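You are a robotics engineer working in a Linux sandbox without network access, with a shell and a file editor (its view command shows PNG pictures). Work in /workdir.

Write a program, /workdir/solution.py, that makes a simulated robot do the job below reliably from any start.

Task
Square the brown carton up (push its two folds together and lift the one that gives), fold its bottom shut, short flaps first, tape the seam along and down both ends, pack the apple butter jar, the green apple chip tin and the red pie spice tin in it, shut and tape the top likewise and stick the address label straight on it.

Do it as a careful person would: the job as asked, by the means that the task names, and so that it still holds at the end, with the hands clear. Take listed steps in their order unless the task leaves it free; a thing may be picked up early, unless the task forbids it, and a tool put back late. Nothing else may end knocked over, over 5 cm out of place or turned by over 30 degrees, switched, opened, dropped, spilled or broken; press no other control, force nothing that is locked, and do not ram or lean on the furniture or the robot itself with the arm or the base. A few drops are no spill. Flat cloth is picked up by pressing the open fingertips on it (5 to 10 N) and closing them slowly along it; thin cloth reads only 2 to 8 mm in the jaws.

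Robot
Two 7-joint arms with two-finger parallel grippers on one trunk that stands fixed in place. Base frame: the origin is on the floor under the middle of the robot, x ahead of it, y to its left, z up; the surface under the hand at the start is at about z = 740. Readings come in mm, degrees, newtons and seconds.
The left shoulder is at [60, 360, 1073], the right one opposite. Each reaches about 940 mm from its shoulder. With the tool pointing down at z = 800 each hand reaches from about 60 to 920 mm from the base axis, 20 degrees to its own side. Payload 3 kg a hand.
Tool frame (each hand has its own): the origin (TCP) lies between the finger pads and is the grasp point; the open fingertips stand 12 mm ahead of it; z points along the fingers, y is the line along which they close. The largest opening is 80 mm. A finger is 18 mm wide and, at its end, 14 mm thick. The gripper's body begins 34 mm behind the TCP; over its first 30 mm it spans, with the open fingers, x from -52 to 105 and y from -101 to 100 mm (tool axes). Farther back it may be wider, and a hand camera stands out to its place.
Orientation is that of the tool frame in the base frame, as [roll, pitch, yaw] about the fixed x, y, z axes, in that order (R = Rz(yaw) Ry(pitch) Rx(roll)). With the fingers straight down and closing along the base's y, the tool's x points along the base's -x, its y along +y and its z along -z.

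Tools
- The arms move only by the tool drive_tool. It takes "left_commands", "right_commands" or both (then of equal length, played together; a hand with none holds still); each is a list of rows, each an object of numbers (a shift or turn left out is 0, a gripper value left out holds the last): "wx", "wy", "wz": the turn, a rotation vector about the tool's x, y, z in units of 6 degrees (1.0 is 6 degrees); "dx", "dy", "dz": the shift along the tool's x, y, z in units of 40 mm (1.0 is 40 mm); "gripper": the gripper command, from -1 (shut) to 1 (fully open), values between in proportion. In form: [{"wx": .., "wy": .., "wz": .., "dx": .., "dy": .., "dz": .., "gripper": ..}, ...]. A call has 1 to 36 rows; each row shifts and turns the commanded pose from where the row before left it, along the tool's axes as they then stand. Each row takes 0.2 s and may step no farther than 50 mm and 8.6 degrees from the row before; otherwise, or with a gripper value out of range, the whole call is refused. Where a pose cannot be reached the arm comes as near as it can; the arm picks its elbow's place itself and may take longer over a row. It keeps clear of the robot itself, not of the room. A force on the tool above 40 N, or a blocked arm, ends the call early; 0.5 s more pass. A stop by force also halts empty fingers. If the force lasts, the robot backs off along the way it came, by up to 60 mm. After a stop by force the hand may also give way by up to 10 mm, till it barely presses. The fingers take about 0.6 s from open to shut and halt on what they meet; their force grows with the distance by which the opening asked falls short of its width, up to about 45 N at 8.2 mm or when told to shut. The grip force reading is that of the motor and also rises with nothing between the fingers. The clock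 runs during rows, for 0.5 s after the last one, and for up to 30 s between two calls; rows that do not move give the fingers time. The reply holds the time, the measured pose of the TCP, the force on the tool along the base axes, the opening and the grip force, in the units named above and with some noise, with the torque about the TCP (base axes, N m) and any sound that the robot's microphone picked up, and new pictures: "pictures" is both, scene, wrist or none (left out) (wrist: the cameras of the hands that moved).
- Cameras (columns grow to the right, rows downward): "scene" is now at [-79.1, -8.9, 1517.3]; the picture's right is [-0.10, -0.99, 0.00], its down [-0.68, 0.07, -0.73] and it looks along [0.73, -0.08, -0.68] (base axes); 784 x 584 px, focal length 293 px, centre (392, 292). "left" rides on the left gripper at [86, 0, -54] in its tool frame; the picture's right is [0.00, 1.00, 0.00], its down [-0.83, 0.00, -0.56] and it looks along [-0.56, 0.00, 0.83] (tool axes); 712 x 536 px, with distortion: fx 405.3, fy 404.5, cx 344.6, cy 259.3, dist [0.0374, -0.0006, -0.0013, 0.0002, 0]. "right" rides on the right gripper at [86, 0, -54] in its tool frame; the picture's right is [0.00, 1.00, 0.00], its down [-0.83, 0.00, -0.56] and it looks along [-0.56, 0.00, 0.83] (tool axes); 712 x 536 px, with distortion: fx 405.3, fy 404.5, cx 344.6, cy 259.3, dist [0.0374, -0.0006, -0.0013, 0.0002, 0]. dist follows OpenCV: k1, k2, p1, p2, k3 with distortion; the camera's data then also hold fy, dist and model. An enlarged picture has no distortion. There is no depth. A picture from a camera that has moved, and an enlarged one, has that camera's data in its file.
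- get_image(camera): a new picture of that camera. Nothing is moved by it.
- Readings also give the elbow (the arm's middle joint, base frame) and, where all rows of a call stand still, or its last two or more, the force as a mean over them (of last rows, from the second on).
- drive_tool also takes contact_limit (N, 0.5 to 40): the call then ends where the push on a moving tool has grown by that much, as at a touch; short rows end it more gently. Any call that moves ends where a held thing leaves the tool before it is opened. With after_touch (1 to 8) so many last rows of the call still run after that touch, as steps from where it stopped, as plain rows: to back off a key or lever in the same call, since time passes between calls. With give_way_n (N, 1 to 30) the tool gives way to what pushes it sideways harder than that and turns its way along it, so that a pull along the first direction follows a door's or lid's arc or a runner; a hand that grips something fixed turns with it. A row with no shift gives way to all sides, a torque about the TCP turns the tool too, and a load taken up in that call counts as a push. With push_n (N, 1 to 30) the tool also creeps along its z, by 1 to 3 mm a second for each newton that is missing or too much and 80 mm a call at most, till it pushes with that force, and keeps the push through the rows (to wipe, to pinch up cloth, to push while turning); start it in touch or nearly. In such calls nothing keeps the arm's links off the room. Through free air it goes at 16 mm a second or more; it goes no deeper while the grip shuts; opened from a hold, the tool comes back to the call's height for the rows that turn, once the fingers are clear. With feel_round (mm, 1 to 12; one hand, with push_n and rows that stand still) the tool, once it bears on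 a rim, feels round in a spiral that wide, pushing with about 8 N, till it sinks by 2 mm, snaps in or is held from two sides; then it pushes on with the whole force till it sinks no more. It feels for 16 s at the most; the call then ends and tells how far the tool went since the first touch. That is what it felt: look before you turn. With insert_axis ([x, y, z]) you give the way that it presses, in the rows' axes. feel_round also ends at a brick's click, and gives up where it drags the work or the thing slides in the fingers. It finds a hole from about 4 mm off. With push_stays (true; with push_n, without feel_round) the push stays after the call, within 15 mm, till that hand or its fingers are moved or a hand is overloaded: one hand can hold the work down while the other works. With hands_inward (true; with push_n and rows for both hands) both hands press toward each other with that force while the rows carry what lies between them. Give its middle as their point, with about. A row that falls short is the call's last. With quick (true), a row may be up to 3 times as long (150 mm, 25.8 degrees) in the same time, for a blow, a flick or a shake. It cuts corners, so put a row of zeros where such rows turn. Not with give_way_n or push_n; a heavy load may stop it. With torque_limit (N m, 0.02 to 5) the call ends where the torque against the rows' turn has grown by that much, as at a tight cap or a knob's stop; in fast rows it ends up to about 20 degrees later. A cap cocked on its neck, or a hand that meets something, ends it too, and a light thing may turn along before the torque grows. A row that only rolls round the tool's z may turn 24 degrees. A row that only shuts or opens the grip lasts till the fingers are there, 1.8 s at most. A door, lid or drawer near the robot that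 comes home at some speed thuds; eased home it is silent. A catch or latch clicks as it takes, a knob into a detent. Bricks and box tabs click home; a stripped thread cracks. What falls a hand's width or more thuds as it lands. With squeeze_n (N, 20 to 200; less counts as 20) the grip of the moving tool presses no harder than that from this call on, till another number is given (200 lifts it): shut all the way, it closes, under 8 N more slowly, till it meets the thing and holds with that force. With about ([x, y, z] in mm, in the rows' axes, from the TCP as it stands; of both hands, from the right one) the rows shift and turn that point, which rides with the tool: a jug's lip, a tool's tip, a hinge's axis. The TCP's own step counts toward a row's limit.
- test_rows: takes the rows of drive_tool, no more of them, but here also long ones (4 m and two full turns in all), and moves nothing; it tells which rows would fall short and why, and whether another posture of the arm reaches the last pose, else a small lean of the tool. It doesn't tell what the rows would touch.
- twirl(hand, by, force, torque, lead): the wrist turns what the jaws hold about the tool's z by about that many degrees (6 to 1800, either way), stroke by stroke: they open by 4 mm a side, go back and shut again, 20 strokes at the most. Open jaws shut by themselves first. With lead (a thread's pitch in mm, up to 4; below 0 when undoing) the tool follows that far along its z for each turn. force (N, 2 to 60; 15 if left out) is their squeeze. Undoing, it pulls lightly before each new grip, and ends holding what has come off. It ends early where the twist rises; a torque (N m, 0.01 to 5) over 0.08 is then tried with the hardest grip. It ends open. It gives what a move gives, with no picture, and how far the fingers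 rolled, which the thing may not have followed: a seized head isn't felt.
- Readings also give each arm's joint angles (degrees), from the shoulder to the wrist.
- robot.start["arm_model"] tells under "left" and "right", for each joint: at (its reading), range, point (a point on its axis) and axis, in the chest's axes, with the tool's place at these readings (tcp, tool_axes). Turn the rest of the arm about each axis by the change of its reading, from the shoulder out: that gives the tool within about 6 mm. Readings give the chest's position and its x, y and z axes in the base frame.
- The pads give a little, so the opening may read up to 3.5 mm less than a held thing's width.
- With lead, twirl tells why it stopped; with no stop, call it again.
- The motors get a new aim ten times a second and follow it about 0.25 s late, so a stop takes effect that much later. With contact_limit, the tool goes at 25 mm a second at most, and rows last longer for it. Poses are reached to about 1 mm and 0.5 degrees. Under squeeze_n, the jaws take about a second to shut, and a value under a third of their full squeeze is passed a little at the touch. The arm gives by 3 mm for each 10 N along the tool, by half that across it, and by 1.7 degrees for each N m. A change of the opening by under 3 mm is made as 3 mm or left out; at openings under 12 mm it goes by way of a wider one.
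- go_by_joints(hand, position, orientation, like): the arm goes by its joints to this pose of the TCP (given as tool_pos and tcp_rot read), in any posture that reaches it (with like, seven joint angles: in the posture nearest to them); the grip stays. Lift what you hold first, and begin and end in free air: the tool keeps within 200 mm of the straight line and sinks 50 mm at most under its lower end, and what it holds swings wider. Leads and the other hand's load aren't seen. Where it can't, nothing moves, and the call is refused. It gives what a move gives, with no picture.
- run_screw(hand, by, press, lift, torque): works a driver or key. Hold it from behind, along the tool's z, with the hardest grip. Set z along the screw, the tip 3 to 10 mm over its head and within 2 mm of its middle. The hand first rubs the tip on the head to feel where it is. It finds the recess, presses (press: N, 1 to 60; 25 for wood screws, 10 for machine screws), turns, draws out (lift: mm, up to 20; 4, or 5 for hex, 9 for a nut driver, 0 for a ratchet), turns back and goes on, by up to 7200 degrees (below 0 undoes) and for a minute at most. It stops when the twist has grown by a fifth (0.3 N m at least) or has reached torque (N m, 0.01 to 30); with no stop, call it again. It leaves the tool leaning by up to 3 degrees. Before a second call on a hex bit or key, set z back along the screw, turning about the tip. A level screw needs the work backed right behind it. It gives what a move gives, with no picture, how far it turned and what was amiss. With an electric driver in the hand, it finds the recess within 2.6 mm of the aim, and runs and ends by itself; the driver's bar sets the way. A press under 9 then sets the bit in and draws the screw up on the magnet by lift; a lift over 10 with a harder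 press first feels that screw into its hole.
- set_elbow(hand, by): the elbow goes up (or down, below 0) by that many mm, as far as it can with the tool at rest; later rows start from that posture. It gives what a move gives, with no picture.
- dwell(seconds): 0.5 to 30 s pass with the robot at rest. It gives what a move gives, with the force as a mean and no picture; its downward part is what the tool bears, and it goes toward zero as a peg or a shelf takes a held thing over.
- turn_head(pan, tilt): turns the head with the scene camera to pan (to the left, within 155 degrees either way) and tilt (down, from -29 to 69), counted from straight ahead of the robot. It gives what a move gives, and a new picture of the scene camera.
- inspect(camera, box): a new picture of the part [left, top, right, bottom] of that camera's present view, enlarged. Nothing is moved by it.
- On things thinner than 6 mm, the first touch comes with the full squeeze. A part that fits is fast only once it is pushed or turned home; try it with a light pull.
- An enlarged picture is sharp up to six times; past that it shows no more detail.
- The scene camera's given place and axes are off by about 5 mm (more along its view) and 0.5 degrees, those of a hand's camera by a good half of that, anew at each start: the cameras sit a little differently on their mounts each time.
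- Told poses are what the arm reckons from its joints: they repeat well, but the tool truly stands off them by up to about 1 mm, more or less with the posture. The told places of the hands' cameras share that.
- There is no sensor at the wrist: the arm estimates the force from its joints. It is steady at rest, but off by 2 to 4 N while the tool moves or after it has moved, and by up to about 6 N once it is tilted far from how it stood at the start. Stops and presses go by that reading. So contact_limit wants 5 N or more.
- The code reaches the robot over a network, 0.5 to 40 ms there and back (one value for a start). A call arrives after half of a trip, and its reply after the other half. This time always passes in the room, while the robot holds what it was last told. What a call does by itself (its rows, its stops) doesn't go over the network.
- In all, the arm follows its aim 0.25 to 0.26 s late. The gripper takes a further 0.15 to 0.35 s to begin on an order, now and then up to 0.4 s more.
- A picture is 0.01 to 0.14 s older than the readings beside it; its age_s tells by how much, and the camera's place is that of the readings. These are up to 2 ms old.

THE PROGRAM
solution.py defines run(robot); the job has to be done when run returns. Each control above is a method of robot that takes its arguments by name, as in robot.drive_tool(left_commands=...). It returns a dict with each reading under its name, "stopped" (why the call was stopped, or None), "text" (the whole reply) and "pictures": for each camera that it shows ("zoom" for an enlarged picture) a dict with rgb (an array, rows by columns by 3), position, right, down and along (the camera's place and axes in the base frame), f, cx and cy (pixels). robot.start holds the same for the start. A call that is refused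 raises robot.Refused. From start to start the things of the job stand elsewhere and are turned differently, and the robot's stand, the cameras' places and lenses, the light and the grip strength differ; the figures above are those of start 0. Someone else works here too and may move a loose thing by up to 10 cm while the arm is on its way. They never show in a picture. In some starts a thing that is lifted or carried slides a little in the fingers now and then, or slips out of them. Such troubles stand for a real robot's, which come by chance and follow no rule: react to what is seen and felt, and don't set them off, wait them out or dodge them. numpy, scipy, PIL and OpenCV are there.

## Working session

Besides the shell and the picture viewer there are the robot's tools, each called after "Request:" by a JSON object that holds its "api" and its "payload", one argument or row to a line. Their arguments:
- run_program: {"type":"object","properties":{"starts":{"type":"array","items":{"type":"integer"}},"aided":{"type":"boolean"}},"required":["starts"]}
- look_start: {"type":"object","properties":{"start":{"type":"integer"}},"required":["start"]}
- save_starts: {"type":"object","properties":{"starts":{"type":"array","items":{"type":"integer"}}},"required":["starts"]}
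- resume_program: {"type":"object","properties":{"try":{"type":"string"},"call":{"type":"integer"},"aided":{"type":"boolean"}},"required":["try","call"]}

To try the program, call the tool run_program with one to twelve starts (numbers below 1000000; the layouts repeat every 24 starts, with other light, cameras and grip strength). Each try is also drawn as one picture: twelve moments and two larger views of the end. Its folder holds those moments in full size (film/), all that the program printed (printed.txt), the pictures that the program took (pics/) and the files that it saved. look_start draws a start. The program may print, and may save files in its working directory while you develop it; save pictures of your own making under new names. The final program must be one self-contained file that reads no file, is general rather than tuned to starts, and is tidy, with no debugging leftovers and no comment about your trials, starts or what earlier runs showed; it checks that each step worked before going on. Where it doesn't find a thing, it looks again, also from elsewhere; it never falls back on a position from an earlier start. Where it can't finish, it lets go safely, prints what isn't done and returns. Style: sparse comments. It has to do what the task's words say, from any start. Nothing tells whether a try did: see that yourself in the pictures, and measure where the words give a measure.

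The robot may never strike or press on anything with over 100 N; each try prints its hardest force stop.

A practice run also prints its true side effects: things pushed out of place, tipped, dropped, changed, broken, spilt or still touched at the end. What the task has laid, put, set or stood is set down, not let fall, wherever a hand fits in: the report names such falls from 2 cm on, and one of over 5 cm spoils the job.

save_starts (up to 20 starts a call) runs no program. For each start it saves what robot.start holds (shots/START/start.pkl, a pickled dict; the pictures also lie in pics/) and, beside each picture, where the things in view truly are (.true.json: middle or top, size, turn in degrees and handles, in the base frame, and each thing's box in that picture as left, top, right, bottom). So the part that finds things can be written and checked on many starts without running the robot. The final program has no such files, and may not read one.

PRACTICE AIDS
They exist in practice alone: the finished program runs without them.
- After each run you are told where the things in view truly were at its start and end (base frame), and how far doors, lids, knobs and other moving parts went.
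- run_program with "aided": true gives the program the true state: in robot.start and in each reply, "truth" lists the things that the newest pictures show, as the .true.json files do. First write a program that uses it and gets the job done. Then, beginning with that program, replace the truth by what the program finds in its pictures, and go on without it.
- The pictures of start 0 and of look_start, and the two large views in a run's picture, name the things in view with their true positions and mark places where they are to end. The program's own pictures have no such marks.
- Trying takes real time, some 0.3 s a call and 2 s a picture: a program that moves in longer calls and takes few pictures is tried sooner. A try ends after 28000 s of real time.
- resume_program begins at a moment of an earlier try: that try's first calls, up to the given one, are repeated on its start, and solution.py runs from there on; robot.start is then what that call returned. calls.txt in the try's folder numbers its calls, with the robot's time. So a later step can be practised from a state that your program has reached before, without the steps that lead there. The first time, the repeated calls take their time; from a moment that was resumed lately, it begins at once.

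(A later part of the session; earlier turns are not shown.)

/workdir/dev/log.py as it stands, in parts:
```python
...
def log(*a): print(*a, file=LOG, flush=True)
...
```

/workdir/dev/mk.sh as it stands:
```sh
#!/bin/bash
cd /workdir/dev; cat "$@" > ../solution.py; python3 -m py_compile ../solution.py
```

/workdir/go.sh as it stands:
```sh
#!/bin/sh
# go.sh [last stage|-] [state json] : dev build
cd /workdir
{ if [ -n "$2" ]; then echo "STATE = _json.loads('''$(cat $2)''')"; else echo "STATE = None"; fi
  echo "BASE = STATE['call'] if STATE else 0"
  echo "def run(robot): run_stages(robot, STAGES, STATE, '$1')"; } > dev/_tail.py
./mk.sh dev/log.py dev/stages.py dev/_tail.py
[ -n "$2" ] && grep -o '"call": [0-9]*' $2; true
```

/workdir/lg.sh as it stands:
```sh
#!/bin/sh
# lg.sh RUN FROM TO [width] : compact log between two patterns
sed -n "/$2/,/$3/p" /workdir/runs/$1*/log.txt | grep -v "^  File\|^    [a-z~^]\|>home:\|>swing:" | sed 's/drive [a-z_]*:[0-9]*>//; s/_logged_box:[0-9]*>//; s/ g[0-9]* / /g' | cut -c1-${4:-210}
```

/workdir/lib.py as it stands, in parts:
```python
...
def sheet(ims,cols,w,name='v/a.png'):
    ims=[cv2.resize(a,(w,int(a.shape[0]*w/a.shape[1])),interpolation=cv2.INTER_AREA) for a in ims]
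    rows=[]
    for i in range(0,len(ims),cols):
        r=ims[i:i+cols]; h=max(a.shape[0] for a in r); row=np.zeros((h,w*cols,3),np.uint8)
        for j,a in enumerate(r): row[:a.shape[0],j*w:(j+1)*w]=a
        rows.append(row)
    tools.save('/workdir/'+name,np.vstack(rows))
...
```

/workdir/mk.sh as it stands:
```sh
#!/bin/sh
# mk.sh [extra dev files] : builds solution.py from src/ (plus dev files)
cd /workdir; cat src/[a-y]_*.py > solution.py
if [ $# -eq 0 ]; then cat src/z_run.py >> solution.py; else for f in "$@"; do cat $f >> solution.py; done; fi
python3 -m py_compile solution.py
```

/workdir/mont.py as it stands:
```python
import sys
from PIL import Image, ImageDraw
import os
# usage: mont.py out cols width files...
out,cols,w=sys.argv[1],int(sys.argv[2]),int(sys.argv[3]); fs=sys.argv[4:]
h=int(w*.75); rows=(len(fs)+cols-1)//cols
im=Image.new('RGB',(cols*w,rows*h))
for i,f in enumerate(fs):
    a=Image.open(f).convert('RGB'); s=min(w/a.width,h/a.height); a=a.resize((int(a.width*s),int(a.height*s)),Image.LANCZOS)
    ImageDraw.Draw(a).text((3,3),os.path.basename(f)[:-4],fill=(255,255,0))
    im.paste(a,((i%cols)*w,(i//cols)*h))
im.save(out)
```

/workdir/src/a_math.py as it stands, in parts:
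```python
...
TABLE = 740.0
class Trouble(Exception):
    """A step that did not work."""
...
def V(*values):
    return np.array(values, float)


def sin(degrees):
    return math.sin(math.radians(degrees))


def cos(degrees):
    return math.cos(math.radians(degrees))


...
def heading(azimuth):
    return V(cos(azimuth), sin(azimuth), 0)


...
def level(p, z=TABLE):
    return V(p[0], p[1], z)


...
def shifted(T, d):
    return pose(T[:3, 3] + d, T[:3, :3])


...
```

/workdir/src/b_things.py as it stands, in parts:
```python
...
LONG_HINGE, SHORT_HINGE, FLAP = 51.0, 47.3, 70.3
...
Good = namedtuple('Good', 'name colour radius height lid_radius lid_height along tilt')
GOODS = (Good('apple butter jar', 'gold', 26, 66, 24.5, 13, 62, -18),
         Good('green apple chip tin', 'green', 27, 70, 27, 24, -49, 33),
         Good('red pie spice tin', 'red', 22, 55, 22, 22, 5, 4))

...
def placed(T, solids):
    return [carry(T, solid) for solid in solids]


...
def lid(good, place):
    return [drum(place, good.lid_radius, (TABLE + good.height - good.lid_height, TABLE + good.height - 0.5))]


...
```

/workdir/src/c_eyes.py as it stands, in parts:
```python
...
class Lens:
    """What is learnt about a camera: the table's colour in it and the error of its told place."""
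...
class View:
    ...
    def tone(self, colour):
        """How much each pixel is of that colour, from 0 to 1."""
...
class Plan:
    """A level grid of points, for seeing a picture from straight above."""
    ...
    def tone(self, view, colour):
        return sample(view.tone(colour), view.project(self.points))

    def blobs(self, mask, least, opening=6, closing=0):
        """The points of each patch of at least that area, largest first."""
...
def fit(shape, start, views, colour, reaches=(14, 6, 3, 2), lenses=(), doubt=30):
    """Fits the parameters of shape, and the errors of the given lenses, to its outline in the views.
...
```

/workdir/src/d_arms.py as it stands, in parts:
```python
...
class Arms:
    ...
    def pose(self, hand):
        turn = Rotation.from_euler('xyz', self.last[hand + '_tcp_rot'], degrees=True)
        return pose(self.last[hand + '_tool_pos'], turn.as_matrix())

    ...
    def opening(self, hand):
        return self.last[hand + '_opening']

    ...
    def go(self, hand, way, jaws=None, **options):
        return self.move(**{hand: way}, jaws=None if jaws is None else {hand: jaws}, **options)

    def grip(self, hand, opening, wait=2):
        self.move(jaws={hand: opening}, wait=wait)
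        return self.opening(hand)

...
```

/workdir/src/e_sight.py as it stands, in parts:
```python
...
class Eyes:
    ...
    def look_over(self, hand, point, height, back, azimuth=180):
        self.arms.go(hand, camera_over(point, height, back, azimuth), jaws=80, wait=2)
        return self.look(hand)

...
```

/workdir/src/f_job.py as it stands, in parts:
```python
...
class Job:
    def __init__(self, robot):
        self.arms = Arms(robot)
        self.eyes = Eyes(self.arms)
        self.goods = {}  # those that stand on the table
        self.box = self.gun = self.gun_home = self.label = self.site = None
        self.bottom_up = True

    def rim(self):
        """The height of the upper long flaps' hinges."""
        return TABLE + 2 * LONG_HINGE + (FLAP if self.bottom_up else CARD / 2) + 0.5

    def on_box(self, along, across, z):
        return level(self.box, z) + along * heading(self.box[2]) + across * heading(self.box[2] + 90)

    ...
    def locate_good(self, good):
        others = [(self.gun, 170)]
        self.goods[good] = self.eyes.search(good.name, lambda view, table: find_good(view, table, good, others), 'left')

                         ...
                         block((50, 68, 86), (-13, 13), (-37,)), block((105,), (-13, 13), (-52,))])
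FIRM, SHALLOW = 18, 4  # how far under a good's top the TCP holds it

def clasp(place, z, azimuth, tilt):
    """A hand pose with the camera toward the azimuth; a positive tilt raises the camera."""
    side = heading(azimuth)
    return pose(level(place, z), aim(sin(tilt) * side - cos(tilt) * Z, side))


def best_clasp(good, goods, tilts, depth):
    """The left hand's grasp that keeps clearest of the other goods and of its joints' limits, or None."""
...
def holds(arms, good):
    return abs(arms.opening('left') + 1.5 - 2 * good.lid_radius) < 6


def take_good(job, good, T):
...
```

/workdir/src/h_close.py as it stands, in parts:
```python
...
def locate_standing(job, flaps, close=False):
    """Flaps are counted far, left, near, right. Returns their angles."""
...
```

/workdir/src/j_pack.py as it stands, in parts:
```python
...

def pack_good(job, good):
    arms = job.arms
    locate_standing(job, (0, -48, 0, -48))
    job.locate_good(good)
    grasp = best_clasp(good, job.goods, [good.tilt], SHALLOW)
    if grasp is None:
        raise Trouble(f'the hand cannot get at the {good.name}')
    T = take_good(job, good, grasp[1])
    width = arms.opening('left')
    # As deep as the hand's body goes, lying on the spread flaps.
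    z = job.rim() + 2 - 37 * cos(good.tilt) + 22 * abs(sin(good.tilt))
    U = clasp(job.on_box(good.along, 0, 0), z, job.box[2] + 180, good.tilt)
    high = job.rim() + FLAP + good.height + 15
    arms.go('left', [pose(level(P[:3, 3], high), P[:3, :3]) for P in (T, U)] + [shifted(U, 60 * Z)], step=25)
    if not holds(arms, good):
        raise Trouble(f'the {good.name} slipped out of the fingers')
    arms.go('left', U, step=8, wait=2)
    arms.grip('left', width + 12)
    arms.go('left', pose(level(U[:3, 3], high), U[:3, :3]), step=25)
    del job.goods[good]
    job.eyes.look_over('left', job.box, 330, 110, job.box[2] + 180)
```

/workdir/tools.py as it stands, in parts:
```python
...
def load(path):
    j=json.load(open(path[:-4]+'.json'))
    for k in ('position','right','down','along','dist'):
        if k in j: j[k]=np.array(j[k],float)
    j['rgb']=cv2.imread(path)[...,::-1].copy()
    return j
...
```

View /workdir/v/a.png

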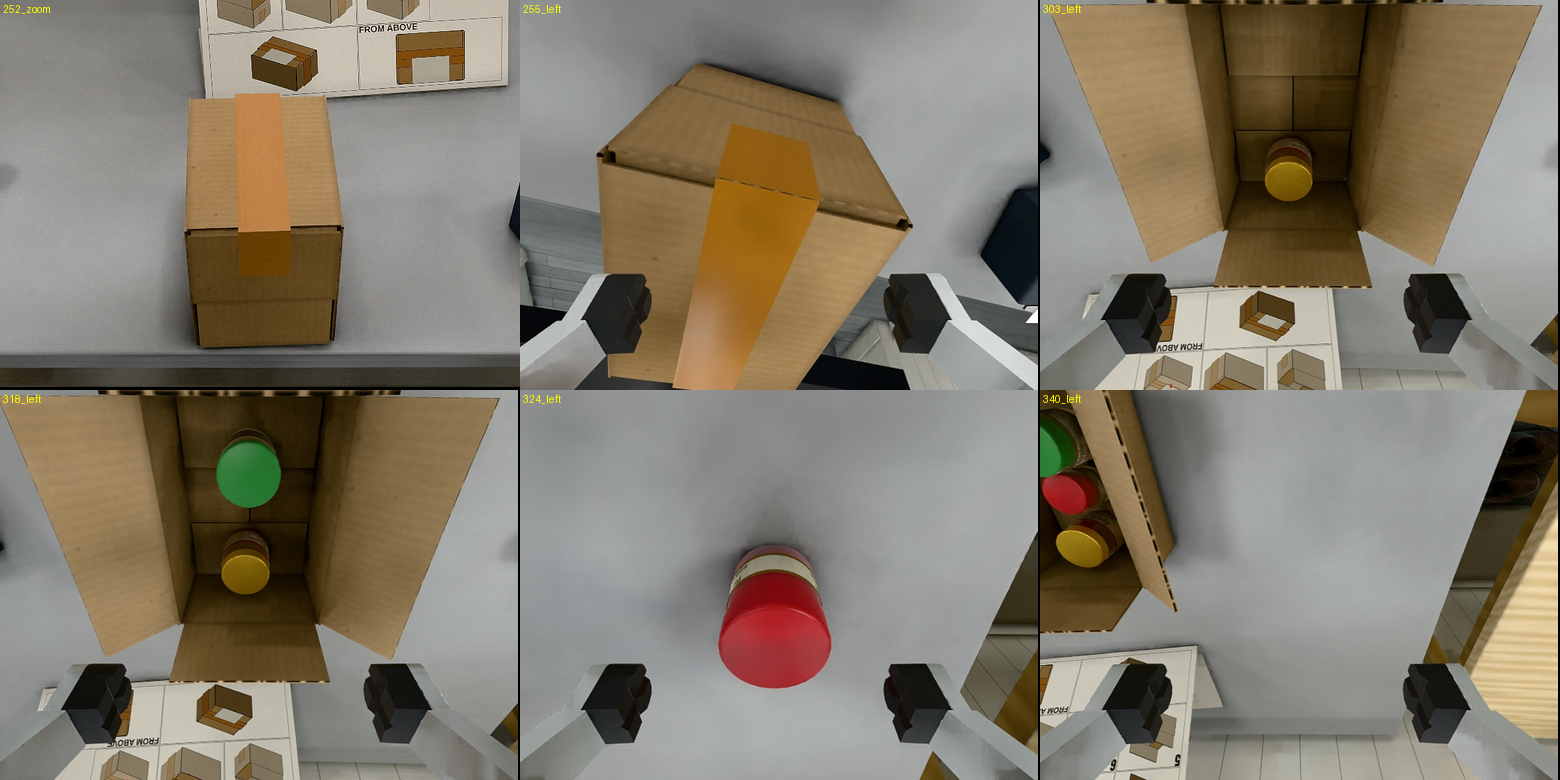

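```bash
cd /workdir && cat > t10.py <<'E'
from lib import *
st=json.load(open('runs/049_start0/state_spread.json'))
L=Lens(3,.3); L.grey,L.error=map(np.array,st['lenses']['left'])
box=V(610.5,8.6,1.1); ims=[]
for n in (303,318,354):
    v=View(tools.load(f'runs/049_start0/pics/{n}_left.png'),L)
    for good in GOODS:
        plan=Plan((box[0]-100,box[0]+100),(box[1]-70,box[1]+70),TABLE+good.height)
        bl=plan.blobs(plan.tone(v,good.colour)>.5,500,14)
        print(n,good.colour,[(b.mean(0),len(b)*4) for b in bl],[fit(lambda p:[s+6*Z for s in lid(good,p)],b.mean(0),[v],good.colour) for b in bl])
    ims+= [v.rgb.astype(np.uint8),(np.dstack([v.tone('red'),v.tone('green'),v.tone('gold')])*255).astype(np.uint8)]
sheet(ims,6,260)
E
python3 t10.py
```

```text
303 gold [(array([672.4,   5.6]), 1648)] [(array([674.1,   6. ]), np.float64(0.6818181818181818))]
303 green [] []
303 red [] []
318 gold [(array([671.9,   5.3]), 1608)] [(array([672.6,   6. ]), np.float64(0.696969696969697))]
318 green [(array([572.9,   8. ]), 2376)] [(array([572.1,   7.7]), np.float64(0.75))]
318 red [] []
354 gold [(array([680.4,   1.9]), 1872)] [(array([683.5,  -1.9]), np.float64(0.5571428571428572))]
354 green [(array([570.9,  30.1]), 916)] [(array([575.4,  28.8]), np.float64(0.1))]
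354 red [(array([618.8,  11.9]), 2072)] [(array([619.2,   8.6]), np.float64(0.7536231884057971))]
```

View /workdir/v/a.png

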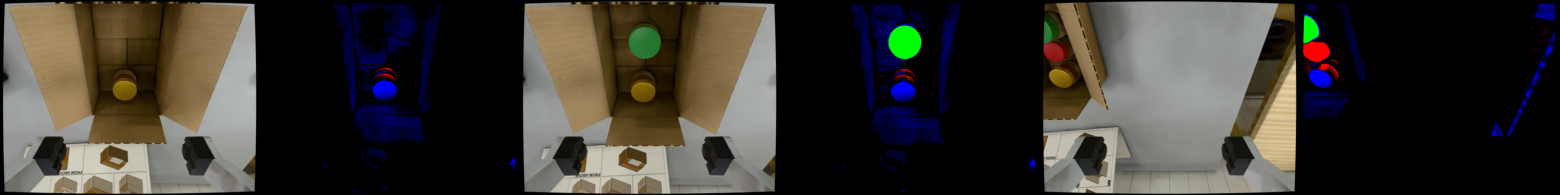

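```bash
cd /workdir && python3 - <<'E'
p='src/j_pack.py'; s=open(p).read()
a=s.index("def pack_good")
s=s[:a]+'''def goods_inside(job):
    """The goods seen in the open carton, each with its place along it."""
    view = job.eyes.look_over('left', job.box, 350, 100, job.box[2] + 180)
    inside = {}
    for good in GOODS:
        plan = Plan((job.box[0] - 100, job.box[0] + 100), (job.box[1] - 70, job.box[1] + 70), TABLE + good.height)
        for blob in plan.blobs(plan.tone(view, good.colour) > 0.5, 500, 14)[:1]:
            place, share = fit(lambda p: placed(pose(6 * Z), lid(good, p)), blob.mean(0), [view], good.colour)
            inside[good] = level((place if share > 0.5 else blob.mean(0)) - job.box[:2], 0) @ heading(job.box[2])
    log('     inside', {g.colour: round(a, 1) for g, a in inside.items()})
    return inside


def pack_good(job, good):
    """The jar goes to the far end, the green tin to the near one and the small red tin between them."""
    arms = job.arms
    locate_standing(job, (0, -48, 0, -48))
    inside = goods_inside(job) if job.lifted == good else job.packed
    if good not in inside:
        job.locate_good(good)
        grasp = best_clasp(good, job.goods, [good.tilt], SHALLOW)
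        if grasp is None:
            raise Trouble(f'the hand cannot get at the {good.name}')
        T = take_good(job, good, grasp[1])
        job.lifted = good
        lower_into_box(job, good, T, np.mean(list(inside.values())) if len(inside) == 2 else good.along)
        inside = goods_inside(job)
    if good not in inside:
        raise Trouble(f'the {good.name} is not seen in the carton')
    job.packed = inside
    del job.goods[good]


def lower_into_box(job, good, T, along):
    """Goes as deep as the hand's body lets it, which comes to lie on the spread flaps."""
    arms, width = job.arms, job.arms.opening('left')
    z = job.rim() + 2 - 37 * cos(good.tilt) + 22 * abs(sin(good.tilt))
    high = job.rim() + FLAP + good.height + 15
    arms.go('left', pose(level(T[:3, 3], high), T[:3, :3]), step=25)
    for across in (0, 12, -12):
        U = clasp(job.on_box(along, across, 0), z, job.box[2] + 180, good.tilt)
        arms.go('left', [pose(level(U[:3, 3], max(z + 62, arms.aimed['left'][2, 3])), U[:3, :3]), shifted(U, 62 * Z)], step=25, wait=1)
        if not holds(arms, good):
            raise Trouble(f'the {good.name} slipped out of the fingers')
        if not arms.go('left', U, step=5, wait=1, contact_limit=14) or arms.pose('left')[2, 3] < z + 12:
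            break
        arms.go('left', shifted(U, 62 * Z), step=15)
    else:
        raise Trouble(f'there is no room for the {good.name} in the carton')
    arms.grip('left', width + 12)
    arms.go('left', pose(level(U[:3, 3], high), U[:3, :3]), step=25)
'''
open(p,'w').write(s)
p='src/b_things.py'; s=open(p).read()
s=s.replace("13, 62, -18)","13, 64, -19)").replace("24, -49, 33)","24, -55, 35)").replace("22, 5, 4))","22, 5, 3))")
open(p,'w').write(s)
p='src/f_job.py'; s=open(p).read()
s=s.replace("FIRM, SHALLOW = 18, 4","FIRM, SHALLOW = 18, 2")
s=s.replace("""        self.box = self.gun = self.gun_home = self.label = self.site = None
""","""        self.packed = {}
        self.box = self.gun = self.gun_home = self.label = self.site = self.lifted = None
""")
open(p,'w').write(s)
E
./go.sh - runs/049_start0/state_spread.json
```

```text
"call": 245
```

Request:
{"api": "resume_program", "payload": {
  "try": "049_start0",
  "call": 245,
  "aided": true
}}

```text
start 0: the program ran to its end; ended at 916 s after 175 calls; force stops 0; side effects: red pie spice tin was let fall 2 cm into its place; picture: runs/050_start0/film.png
truly, at the start (base frame, mm): brown carton middle [646.0, -33.0, 742.0], turned -85.0 degrees; apple butter jar middle [726.0, 272.0, 773.0], turned 1.0 degrees; brown carton inside top [601.0, -38.0, 813.0], turned -85.0 degrees; green apple chip tin middle [732.0, 158.0, 775.0], turned -71.0 degrees; red pie spice tin middle [810.0, 46.0, 767.0], turned 113.0 degrees; address label middle [626.0, -371.0, 815.0], turned -71.0 degrees; brown carton back bottom flap middle [573.0, -181.0, 751.0], turned to 0.0 degrees (shut 90.0, open 0.0); label feeder middle [650.0, -362.0, 777.0], turned -71.0 degrees; brown carton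 back wall middle [659.0, -173.0, 751.0], turned to 178.0 degrees (shut 90.0, open 0.0); brown carton left bottom flap middle [561.0, -11.0, 748.0], turned to 0.0 degrees (shut 90.0, open 0.0); brown carton left wall middle [643.0, -3.0, 748.0], turned to 2.0 degrees (shut 90.0, open 0.0); brown carton front bottom flap middle [560.0, -42.0, 742.0], turned to 0.0 degrees (shut 90.0, open 0.0); brown carton back top flap middle [745.0, -164.0, 751.0], turned to 0.0 degrees (shut 90.0, open 0.0); brown carton left top flap middle [725.0, 5.0, 748.0], turned to 0.0 degrees (shut 90.0, open 0.0); brown carton front top flap middle [731.0, -25.0, 742.0], turned to 0.0 degrees (shut 90.0, open 0.0)
truly, at the end (base frame, mm): brown carton middle [616.0, -63.0, 792.0], turned -179.0 degrees; address label middle [609.0, -22.0, 845.0], turned -89.0 degrees; label feeder middle [650.0, -362.0, 777.0], turned -71.0 degrees; red tape gun middle [734.0, -529.0, 769.0], turned -8.0 degrees
truly, parts that move: brown carton back bottom flap turns from 90 (shut) to 0 (open) degrees: 0 at the start, 0 to 90.1 on the way, 90 at the end; brown carton back wall turns from 90 (shut) to 0 (open) degrees: 178 at the start, 90.1 to 178 on the way, 90.1 at the end; brown carton left bottom flap turns from 90 (shut) to 0 (open) degrees: 0 at the start, 0 to 89.8 on the way, 89.7 at the end; brown carton left wall turns from 90 (shut) to 0 (open) degrees: 2 at the start, 2 to 89.9 on the way, 89.9 at the end; brown carton front bottom flap turns from 90 (shut) to 0 (open) degrees: 0 at the start, 0 to 90.1 on the way, 90 at the end; brown carton back top flap turns from 90 (shut) to 0 (open) degrees: 0 at the start, -66.1 to 90.3 on the way, 90.3 at the end; brown carton left top flap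 turns from 90 (shut) to 0 (open) degrees: 0 at the start, -9.2 to 107.7 on the way, 89.9 at the end; brown carton front top flap turns from 90 (shut) to 0 (open) degrees: 0 at the start, -100.3 to 90.3 on the way, 90.3 at the end
done to press, call 420
```

```bash
cd /workdir && grep "inside\|==\|contrast\|STOP\|snap\|stick_l\|take_l\|press_l\|box st" runs/050_start0/log.txt | sed 's/drive [a-z_]*:[0-9]*>//; s/ g[0-9]* / /g' | cut -c1-200; P=runs/050_start0/pics; python3 mont.py v/a.png 3 520 $(ls $P/*_right.png | tail -3) $(ls $P/*_left.png | tail -2) $(ls $P/*_zoom.png | tail -1)
```

```text
      box standing [611.5   8.9   1. ] [  0.1 -47.9   0.  -50.5  90.1]
259 [553.2] look_over:689 |l p597.0,8.6,1035.6 F0.1,0.5,0.0 o79.9 q26,18,8,100,-3,62,36 
260 [553.2] get_i goods_inside:1420>look_over:690 back B=90.0 back T=-48.2 front B=90.0 front T=-50.8 left wall=89.9 right B=89.7 right wall=89.9 [614.0, -63.0, 792.0] -179.0 90
     inside {'gold': np.float64(63.8)}
      box standing [611.5   8.9   1. ] [  0.1 -47.8   0.  -50.6  90.1]
274 [580.7] look_over:689 |l p596.1,8.1,1036.9 F-0.7,-0.6,-0.3 o79.7 q34,18,-1,100,0,62,34 
275 [580.7] get_i goods_inside:1420>look_over:690 back B=90.0 back T=-48.2 front B=90.0 front T=-50.8 left wall=89.9 right B=89.7 right wall=89.9 [614.0, -63.0, 792.0] -179.0 90
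     inside {'gold': np.float64(63.1), 'green': np.float64(-49.4)}
      box standing [611.6   8.9   1. ] [  0.1 -47.8   0.  -50.6  90.1]
286 [602.3] lower_into_box:1462 |l p617.9,7.2,819.8 F-0.4,1.2,4.1 o42.7 q40,40,-9,99,10,44,26 STOP stopped in row 14 (left hand): the force on the tool changed by as much as was asked; the commanded p
289 [607.8] look_over:689 |l p598.3,9.8,1033.8 F-0.8,0.0,-1.3 o79.7 q42,18,-10,100,4,62,32 
290 [607.8] get_i goods_inside:1420>look_over:690 back B=90.0 back T=-48.2 front B=90.0 front T=-50.8 left wall=89.9 right B=89.7 right T=-1.2 right wall=89.9 [614.0, -63.0, 792.0] -179.0 90
     inside {'gold': np.float64(62.8), 'green': np.float64(-49.2), 'red': np.float64(11.4)}
== pack done, call 290, t=608 box [611.6   8.9   1. ]
== erect done, call 293, t=619 box [611.6   8.9   1. ]
      box standing [613.6   8.5   0.7] [  0.7 -12.3  -0.1 -12.1  90.3]
      box standing [611.9   8.6   0.8] [  0.8 -12.3  56.  -12.1  90.2]
      box standing [612.8   7.9   1.3] [ 57.9 -12.3  56.  -12.1  90.1]
      box standing [613.6  12.    0.5] [ 64.1 -11.6  66.   37.   89.7]
      box standing [614.    8.    1.2] [66.1 40.3 66.9 37.1 90.2]
== fold2 done, call 338, t=734 box [614.    8.    1.2]
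352 [767.9] run_tape:1297 |r p716.3,3.3,1024.2 F-1.6,-1.8,3.0 o22.1 q6,38,13,87,76,67,76 heard: snap, rip, rip
359 [789.1] run_tape:1304 |r p406.0,0.0,934.0 F-10.6,-0.4,-2.6 o22.1 q9,6,24,151,126,60,-24 heard: snap, rip
360 [792.4] run_tape:1307 |r p467.5,0.2,1069.5 F-3.3,-0.9,-4.2 o22.1 q7,-7,21,141,102,58,31 heard: snap
      box standing [615.3   8.3   1.4] [91.  85.5 90.  86.6 90.1]
     contrast [18 19 18 18 19 19 21 22 21 19 21 20 19 19 20 18 18 20 20]
     contrast [143 132 129  90  11   6  11   9   9   8  10  13  13  14  11  14  14  16  38 124]
     contrast [ 9  7  8  9  8  9  9  8  7  5  3  2  1 22 85 89 90 86 83 80]
== tape2 done, call 372, t=821 box [615.3   8.3   1.4]
== gunback done, call 378, t=832 box [615.3   8.3   1.4]
      box standing [615.9   8.7   1.5] [93.3 85.5 90.  85.  90. ]
384 [842.0] look_over:689 |r p603.3,-378.9,956.7 F-1.2,0.9,0.4 o79.9 q-6,8,4,127,-0,46,-21 
385 [842.0] get_i take_label:1486>look_over:690 back T=90.3 front B=90.0 front T=90.3 left B=89.7 left T=90.0 left wall=89.9 right T=90.0 right wall=89.9 [619.0, -63.0, 792.0] -179.0 90
386 [846.8] go_by take_label:1496>swing:620 |r p522.9,-408.3,952.9 F-1.6,1.2,0.2 o79.9 q-104,35,84,139,-161,-2,20 
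387 [848.7] take_label:1497 |r p537.1,-402.1,823.4 F-1.8,0.6,1.1 o40.1 q-93,64,63,138,-156,15,-13 
388 [850.7] take_label:1498 |r p579.5,-387.0,822.7 F-1.0,0.6,-0.2 o40.1 q-86,67,63,132,-150,17,-17 
389 [850.7] get_i _label:1591>take_label:1499 back T=90.3 front B=90.0 front T=90.3 left B=89.7 left T=90.0 left wall=89.9 right T=90.0 right wall=89.9 [619.0, -63.0, 792.0] -179.0 90
390 [852.7] take_label:1500 |r p582.3,-386.1,836.2 F9.9,3.5,16.5 o0.5 q-88,67,64,133,-150,17,-16 
391 [856.6] take_label:1502 |r p622.4,-372.1,935.3 F-1.4,1.2,-0.5 o0.2 q-83,48,70,130,-127,8,-20 
392 [856.6] get_i _label:1591>take_label:1503 back T=90.3 front B=90.0 front T=90.3 left B=89.7 left T=90.0 left wall=89.9 right T=90.0 right wall=89.9 [619.0, -63.0, 792.0] -179.0 90
393 [861.7] stick_label:1514 |r p601.2,-21.1,942.2 F-1.7,0.1,0.4 o0.2 q-31,45,72,124,-116,56,20 
394 [866.8] stick_label:1515 |r p565.6,-21.6,872.9 F-0.3,1.1,1.4 o0.2 q-26,48,66,128,-125,60,29 
395 [868.4] stick_label:1516 |r p565.6,-21.6,872.9 F-1.4,1.4,1.4 o20.4 q-26,48,66,128,-125,60,29 
396 [871.5] stick_label:1517 |r p533.4,-22.4,878.1 F-0.2,1.9,0.1 o20.4 q-28,46,70,133,-123,62,32 
397 [873.2] stick_label:1518 |r p518.6,-23.2,924.0 F-0.8,-0.3,-0.2 o20.4 q-34,41,78,136,-117,61,29 
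== label done, call 397, t=873 box [615.9   8.7   1.5]
      box standing [613.8   8.4   1.3] [92.4 85.1 90.  85.6 90.2]
404 [890.6] press_label:1526 |l p650.0,-21.5,871.5 F-0.9,1.2,0.4 o30.0 q29,40,4,89,-3,51,36 
405 [892.3] press_label:1527 |l p649.6,-21.3,856.8 F-1.9,1.4,3.8 o30.0 q29,42,4,90,-3,49,36 
406 [893.5] press_label:1528 |l p650.2,-21.2,871.8 F-2.1,0.2,-1.1 o30.0 q29,40,4,90,-3,50,36 
407 [894.2] press_label:1526 |l p625.3,-21.3,871.1 F-0.7,0.5,-0.2 o30.0 q30,37,4,96,-3,48,37 
408 [896.0] press_label:1527 |l p625.3,-21.8,856.9 F-2.0,1.2,4.4 o30.0 q30,38,4,96,-3,46,37 
409 [897.1] press_label:1528 |l p625.1,-21.5,871.7 F-0.9,0.5,0.3 o30.0 q30,37,4,96,-3,48,37 
410 [898.1] press_label:1526 |l p598.6,-22.1,872.7 F-0.5,0.0,-0.2 o30.0 q31,33,5,102,-3,45,38 
411 [899.8] press_label:1527 |l p598.9,-22.2,856.9 F-1.9,0.2,3.7 o30.0 q31,35,5,102,-4,44,38 
412 [901.0] press_label:1528 |l p598.5,-22.0,872.7 F-1.0,-0.1,-0.1 o30.0 q31,33,5,102,-3,45,38 
413 [901.7] press_label:1526 |l p573.9,-21.9,872.9 F-0.3,0.2,-1.0 o30.0 q32,30,5,107,-4,43,40 
414 [903.5] press_label:1527 |l p574.0,-22.4,857.1 F-1.5,1.3,2.7 o30.0 q32,32,5,107,-4,42,40 
415 [904.6] press_label:1528 |l p573.7,-22.1,873.4 F-0.9,1.4,-1.4 o30.0 q32,30,5,107,-3,43,40 
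      box standing [613.9   8.5   1.3] [93.1 85.2 90.  85.2 90.1]
== press done, call 420, t=916 box [613.9   8.5   1.3]
```

View /workdir/v/a.png

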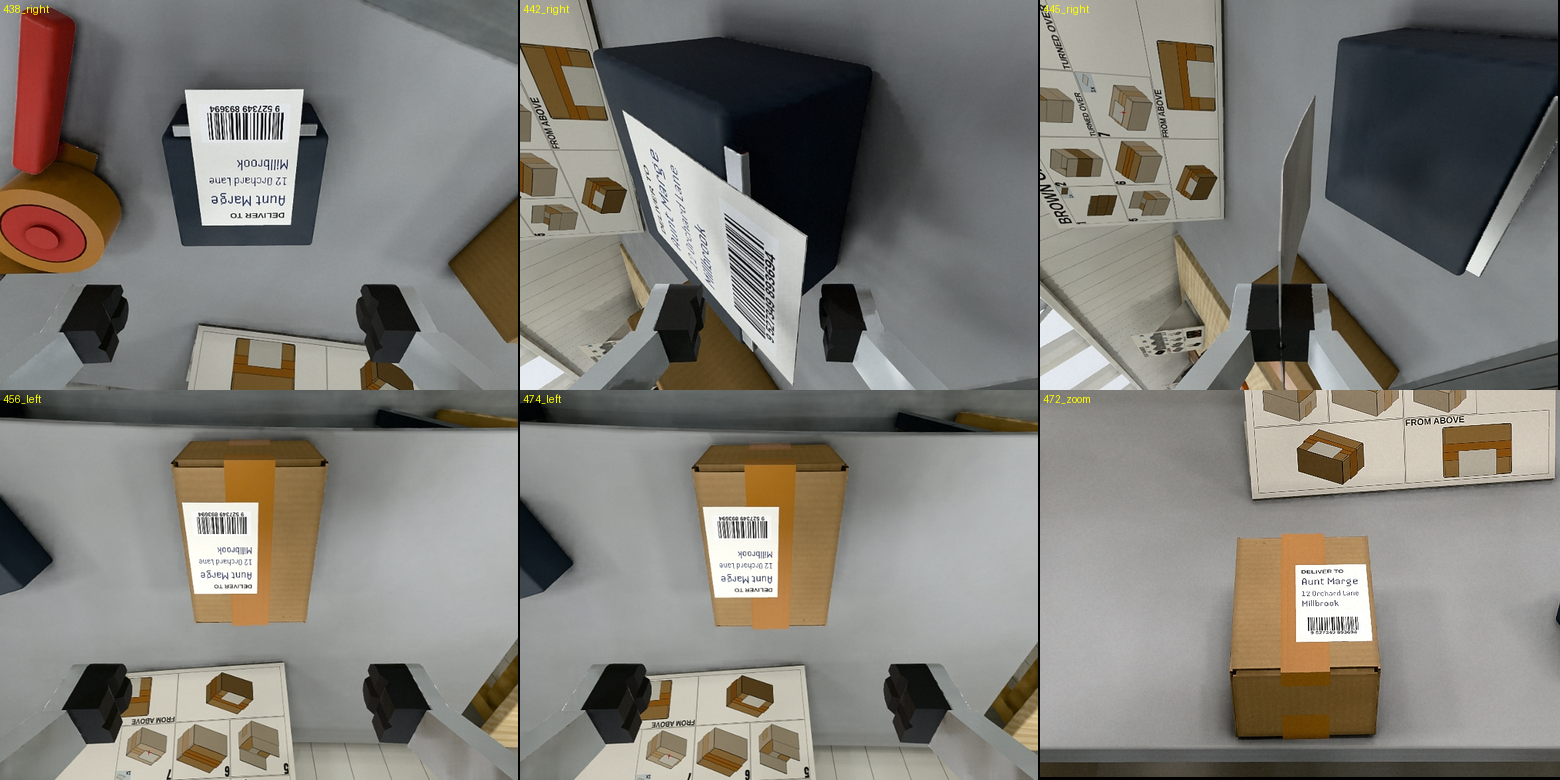

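View /workdir/runs/050_start0/film.png

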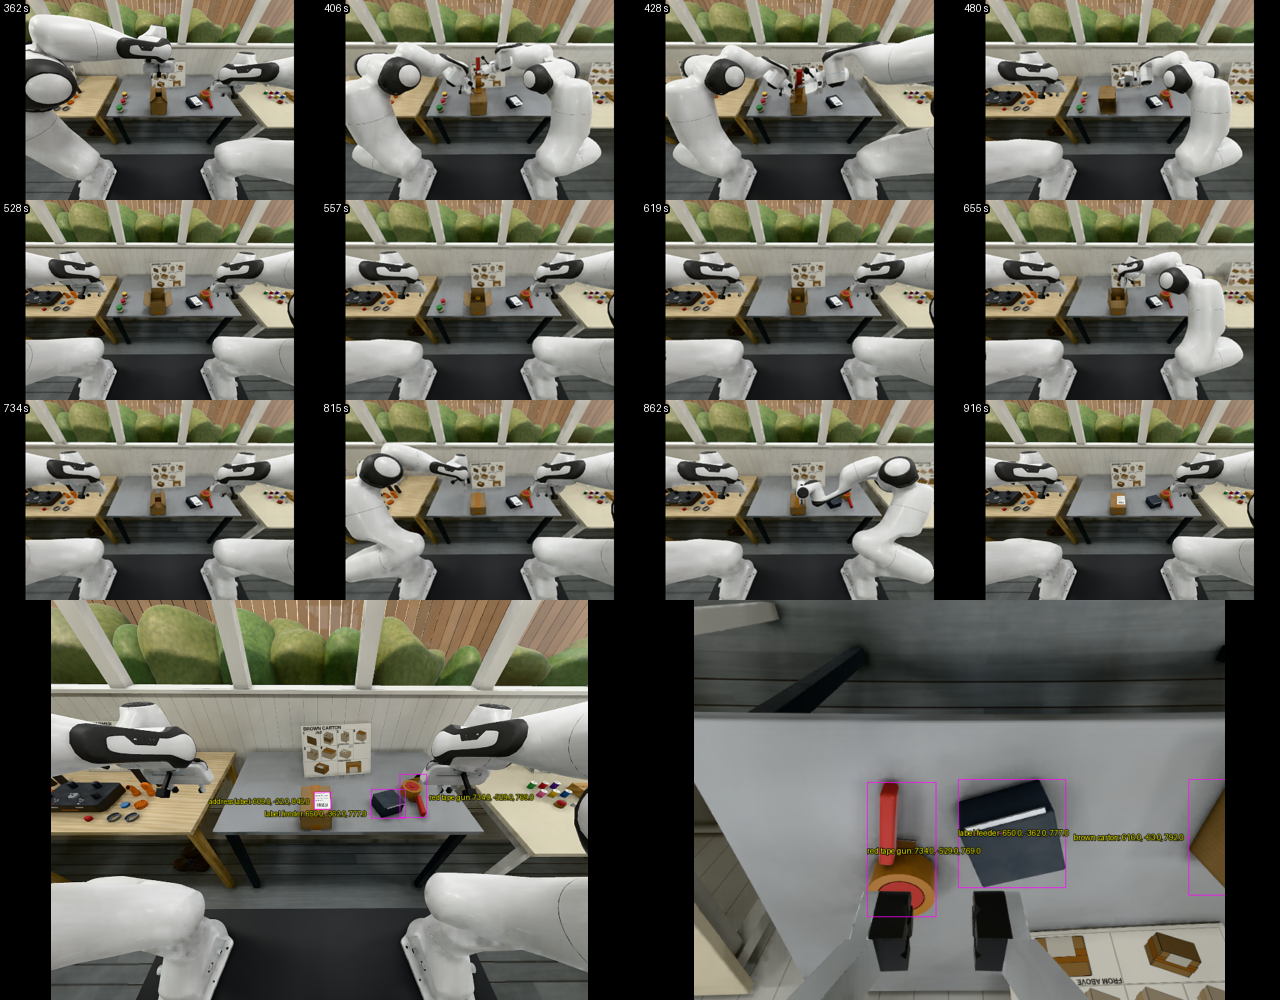

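```bash
cd /workdir && ./lg.sh 050 "== fold2" "== gunback" 200 | grep -v "get_i\|inspe"; P=runs/050_start0/pics; ls $P/*.png | tail -22 | tr '\n' ' ' | sed "s#$P/##g"; python3 mont.py v/a.png 3 520 $(ls $P/*_right.png | sed -n '1,2p') $(ls $P/*_left.png | tail -4 | head -1)
```

```text
== fold2 done, call 338, t=734 box [614.    8.    1.2]
340 [736.3] locate_gun:1193 |r p666.3,-536.3,881.8 F-0.9,1.9,0.0 o49.7 q-8,24,-8,121,17,18,-22 
342 [737.5] grip_gun:1202 |r p691.0,-540.6,814.0 F-1.3,1.4,0.7 o49.7 q-10,36,-4,114,19,14,-24 
343 [740.0] grip_gun:1203 |r p690.9,-540.9,772.3 F-1.0,1.2,0.4 o49.7 q-12,42,-2,112,20,10,-25 
344 [741.5] grip_gun:1205 |r p690.7,-541.0,772.3 F-0.8,1.0,0.8 o22.1 q-12,42,-2,112,20,10,-25 
345 [744.1] take_gun:1237 |r p690.2,-541.4,891.4 F-1.5,1.1,-3.3 o22.1 q-8,27,-8,116,15,21,-20 
346 [748.3] hold_flaps:1267 |l p537.0,5.5,917.4 F-0.7,0.6,0.0 o69.6 q17,20,20,117,-10,44,44 
347 [751.0] hold_flaps:1268 |l p537.8,5.0,857.5 F-1.9,0.2,12.3 o68.6 q19,27,18,117,-13,38,47 
348 [757.1] run_tape:1293 |r p811.9,5.2,1074.1 F-2.0,-1.1,-3.7 o22.1 q9,54,11,54,69,70,82 
349 [759.2] run_tape:1294 |r p801.6,4.5,968.9 F-2.0,0.0,-4.2 o22.1 q8,59,12,60,70,67,72 
350 [761.2] run_tape:1295 |r p777.5,3.8,969.0 F1.5,-1.2,-4.8 o22.1 q7,53,13,70,72,65,67 heard: rip
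351 [764.9] run_tape:1296 |r p801.0,5.1,1021.7 F-3.1,-0.1,-4.6 o22.1 q8,57,12,56,68,72,87 
352 [767.9] run_tape:1297 |r p716.3,3.3,1024.2 F-1.6,-1.8,3.0 o22.1 q6,38,13,87,76,67,76 heard: snap, rip, rip
353 [769.2] hold_from_the_side:1280 |l p536.7,6.4,876.3 F-0.7,1.4,-0.6 o69.6 q18,25,19,118,-12,40,46 
354 [774.0] hold_from_the_side:1281 |l p620.8,58.1,884.8 F-2.5,-0.1,-0.9 o59.5 q-16,35,42,117,46,28,-112 
355 [775.7] hold_from_the_side:1283 |l p621.0,57.2,858.9 F-3.1,-1.6,12.3 o59.5 q-16,38,42,116,46,26,-114 
356 [778.7] run_tape:1299 |r p599.5,1.4,1023.4 F-2.0,-0.7,3.8 o22.1 q5,21,16,114,84,64,66 heard: rip, rip
357 [784.4] run_tape:1300 |r p362.2,-1.7,959.4 F-4.9,-1.7,-4.7 o22.3 q12,-4,26,160,137,65,-46 heard: rip
358 [786.9] run_tape:1301 |r p362.1,-1.0,890.4 F-3.9,-0.6,-4.0 o22.3 q10,13,24,157,136,70,-58 
359 [789.1] run_tape:1304 |r p406.0,0.0,934.0 F-10.6,-0.4,-2.6 o22.1 q9,6,24,151,126,60,-24 heard: snap, rip
360 [792.4] run_tape:1307 |r p467.5,0.2,1069.5 F-3.3,-0.9,-4.2 o22.1 q7,-7,21,141,102,58,31 heard: snap
361 [796.6] run_tape:1309 |l p448.7,450.1,1050.1 F-0.3,0.3,-0.4 o59.5 q-52,-31,37,147,20,60,-30 
362 [798.1] run_tape:1310 |r p606.2,1.9,1113.1 F-2.4,-1.0,-3.5 o22.1 q4,12,17,113,83,63,65 
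363 [804.5] put_gun_down:1242 |r p691.4,-541.7,798.3 F-1.3,1.8,-3.2 o22.1 q-16,38,0,114,10,12,-17 
364 [806.4] put_gun_down:1243 |r p691.1,-541.4,772.8 F0.0,-0.1,-2.3 o22.1 q-16,41,1,113,10,9,-18 
365 [807.6] put_gun_down:1244 |r p691.6,-541.1,773.5 F-0.1,0.2,0.9 o49.9 q-16,41,1,113,10,9,-18 
366 [809.1] put_gun_down:1245 |r p691.1,-541.5,872.3 F-1.1,0.9,-1.0 o49.9 q-15,29,-1,116,9,18,-16 
      box standing [615.3   8.3   1.4] [91.  85.5 90.  86.6 90.1]
     contrast [18 19 18 18 19 19 21 22 21 19 21 20 19 19 20 18 18 20 20]
     contrast [143 132 129  90  11   6  11   9   9   8  10  13  13  14  11  14  14  16  38 124]
369 [814.9] tape_holds:1331 |l p650.8,128.5,964.6 F-0.9,0.2,-0.5 o79.4 q-24,32,52,104,-30,59,-38 
370 [818.1] look_over:689 |l p706.2,7.4,900.6 F-1.2,1.1,0.6 o79.4 q-6,59,54,75,-48,70,-114 
     contrast [ 9  7  8  9  8  9  9  8  7  5  3  2  1 22 85 89 90 86 83 80]
372 [821.0] tape_holds:1334 |l p650.9,129.0,965.0 F-0.3,0.5,-0.7 o79.4 q-25,32,53,105,-30,58,-38 
(np.float64(1.0), np.float64(0.75), np.float64(0.35))
== tape2 done, call 372, t=821 box [615.3   8.3   1.4]
376 [829.4] locate_gun:1193 |r p668.0,-538.1,882.3 F-1.6,1.4,0.1 o49.9 q-14,24,-2,121,10,18,-17 
== gunback done, call 378, t=832 box [615.3   8.3   1.4]
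363_zoom.png 365_left.png 376_zoom.png 378_left.png 385_zoom.png 387_left.png 390_zoom.png 392_right.png 420_zoom.png 424_left.png 428_zoom.png 430_right.png 432_zoom.png 434_left.png 436_zoom.png 438_right.png 442_right.png 445_right.png 454_zoom.png 456_left.png 472_zoom.png 474_left.png 
```

View /workdir/v/a.png

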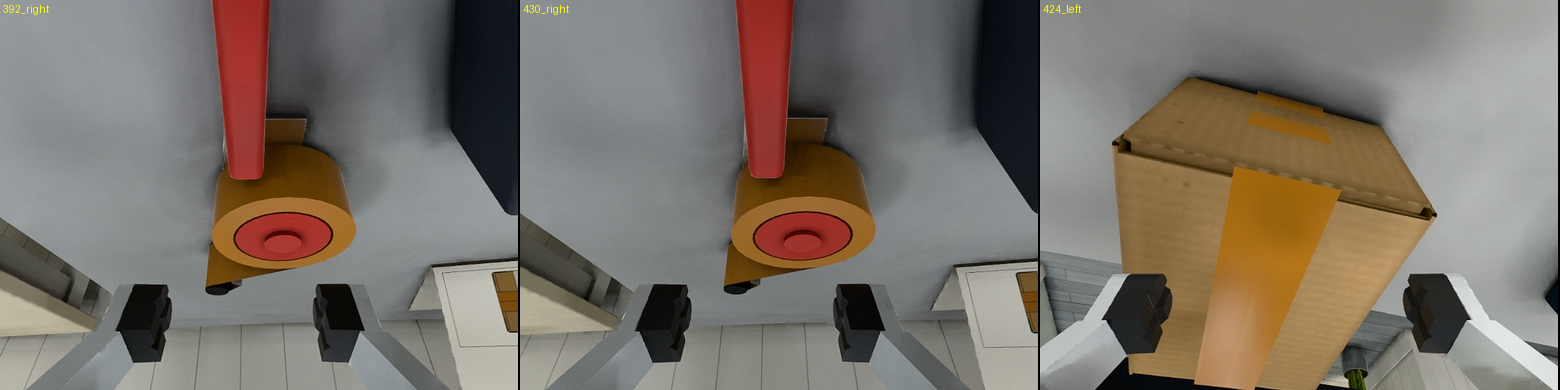

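```bash
cd /workdir && P=runs/050_start0/pics; python3 mont.py v/a.png 4 390 runs/049_start0/pics/260_zoom.png runs/049_start0/pics/272_zoom.png runs/049_start0/pics/283_zoom.png $P/385_zoom.png $P/420_zoom.png runs/049_start0/pics/255_left.png $P/424_left.png runs/049_start0/pics/285_left.png
```

```text
(no output)
```

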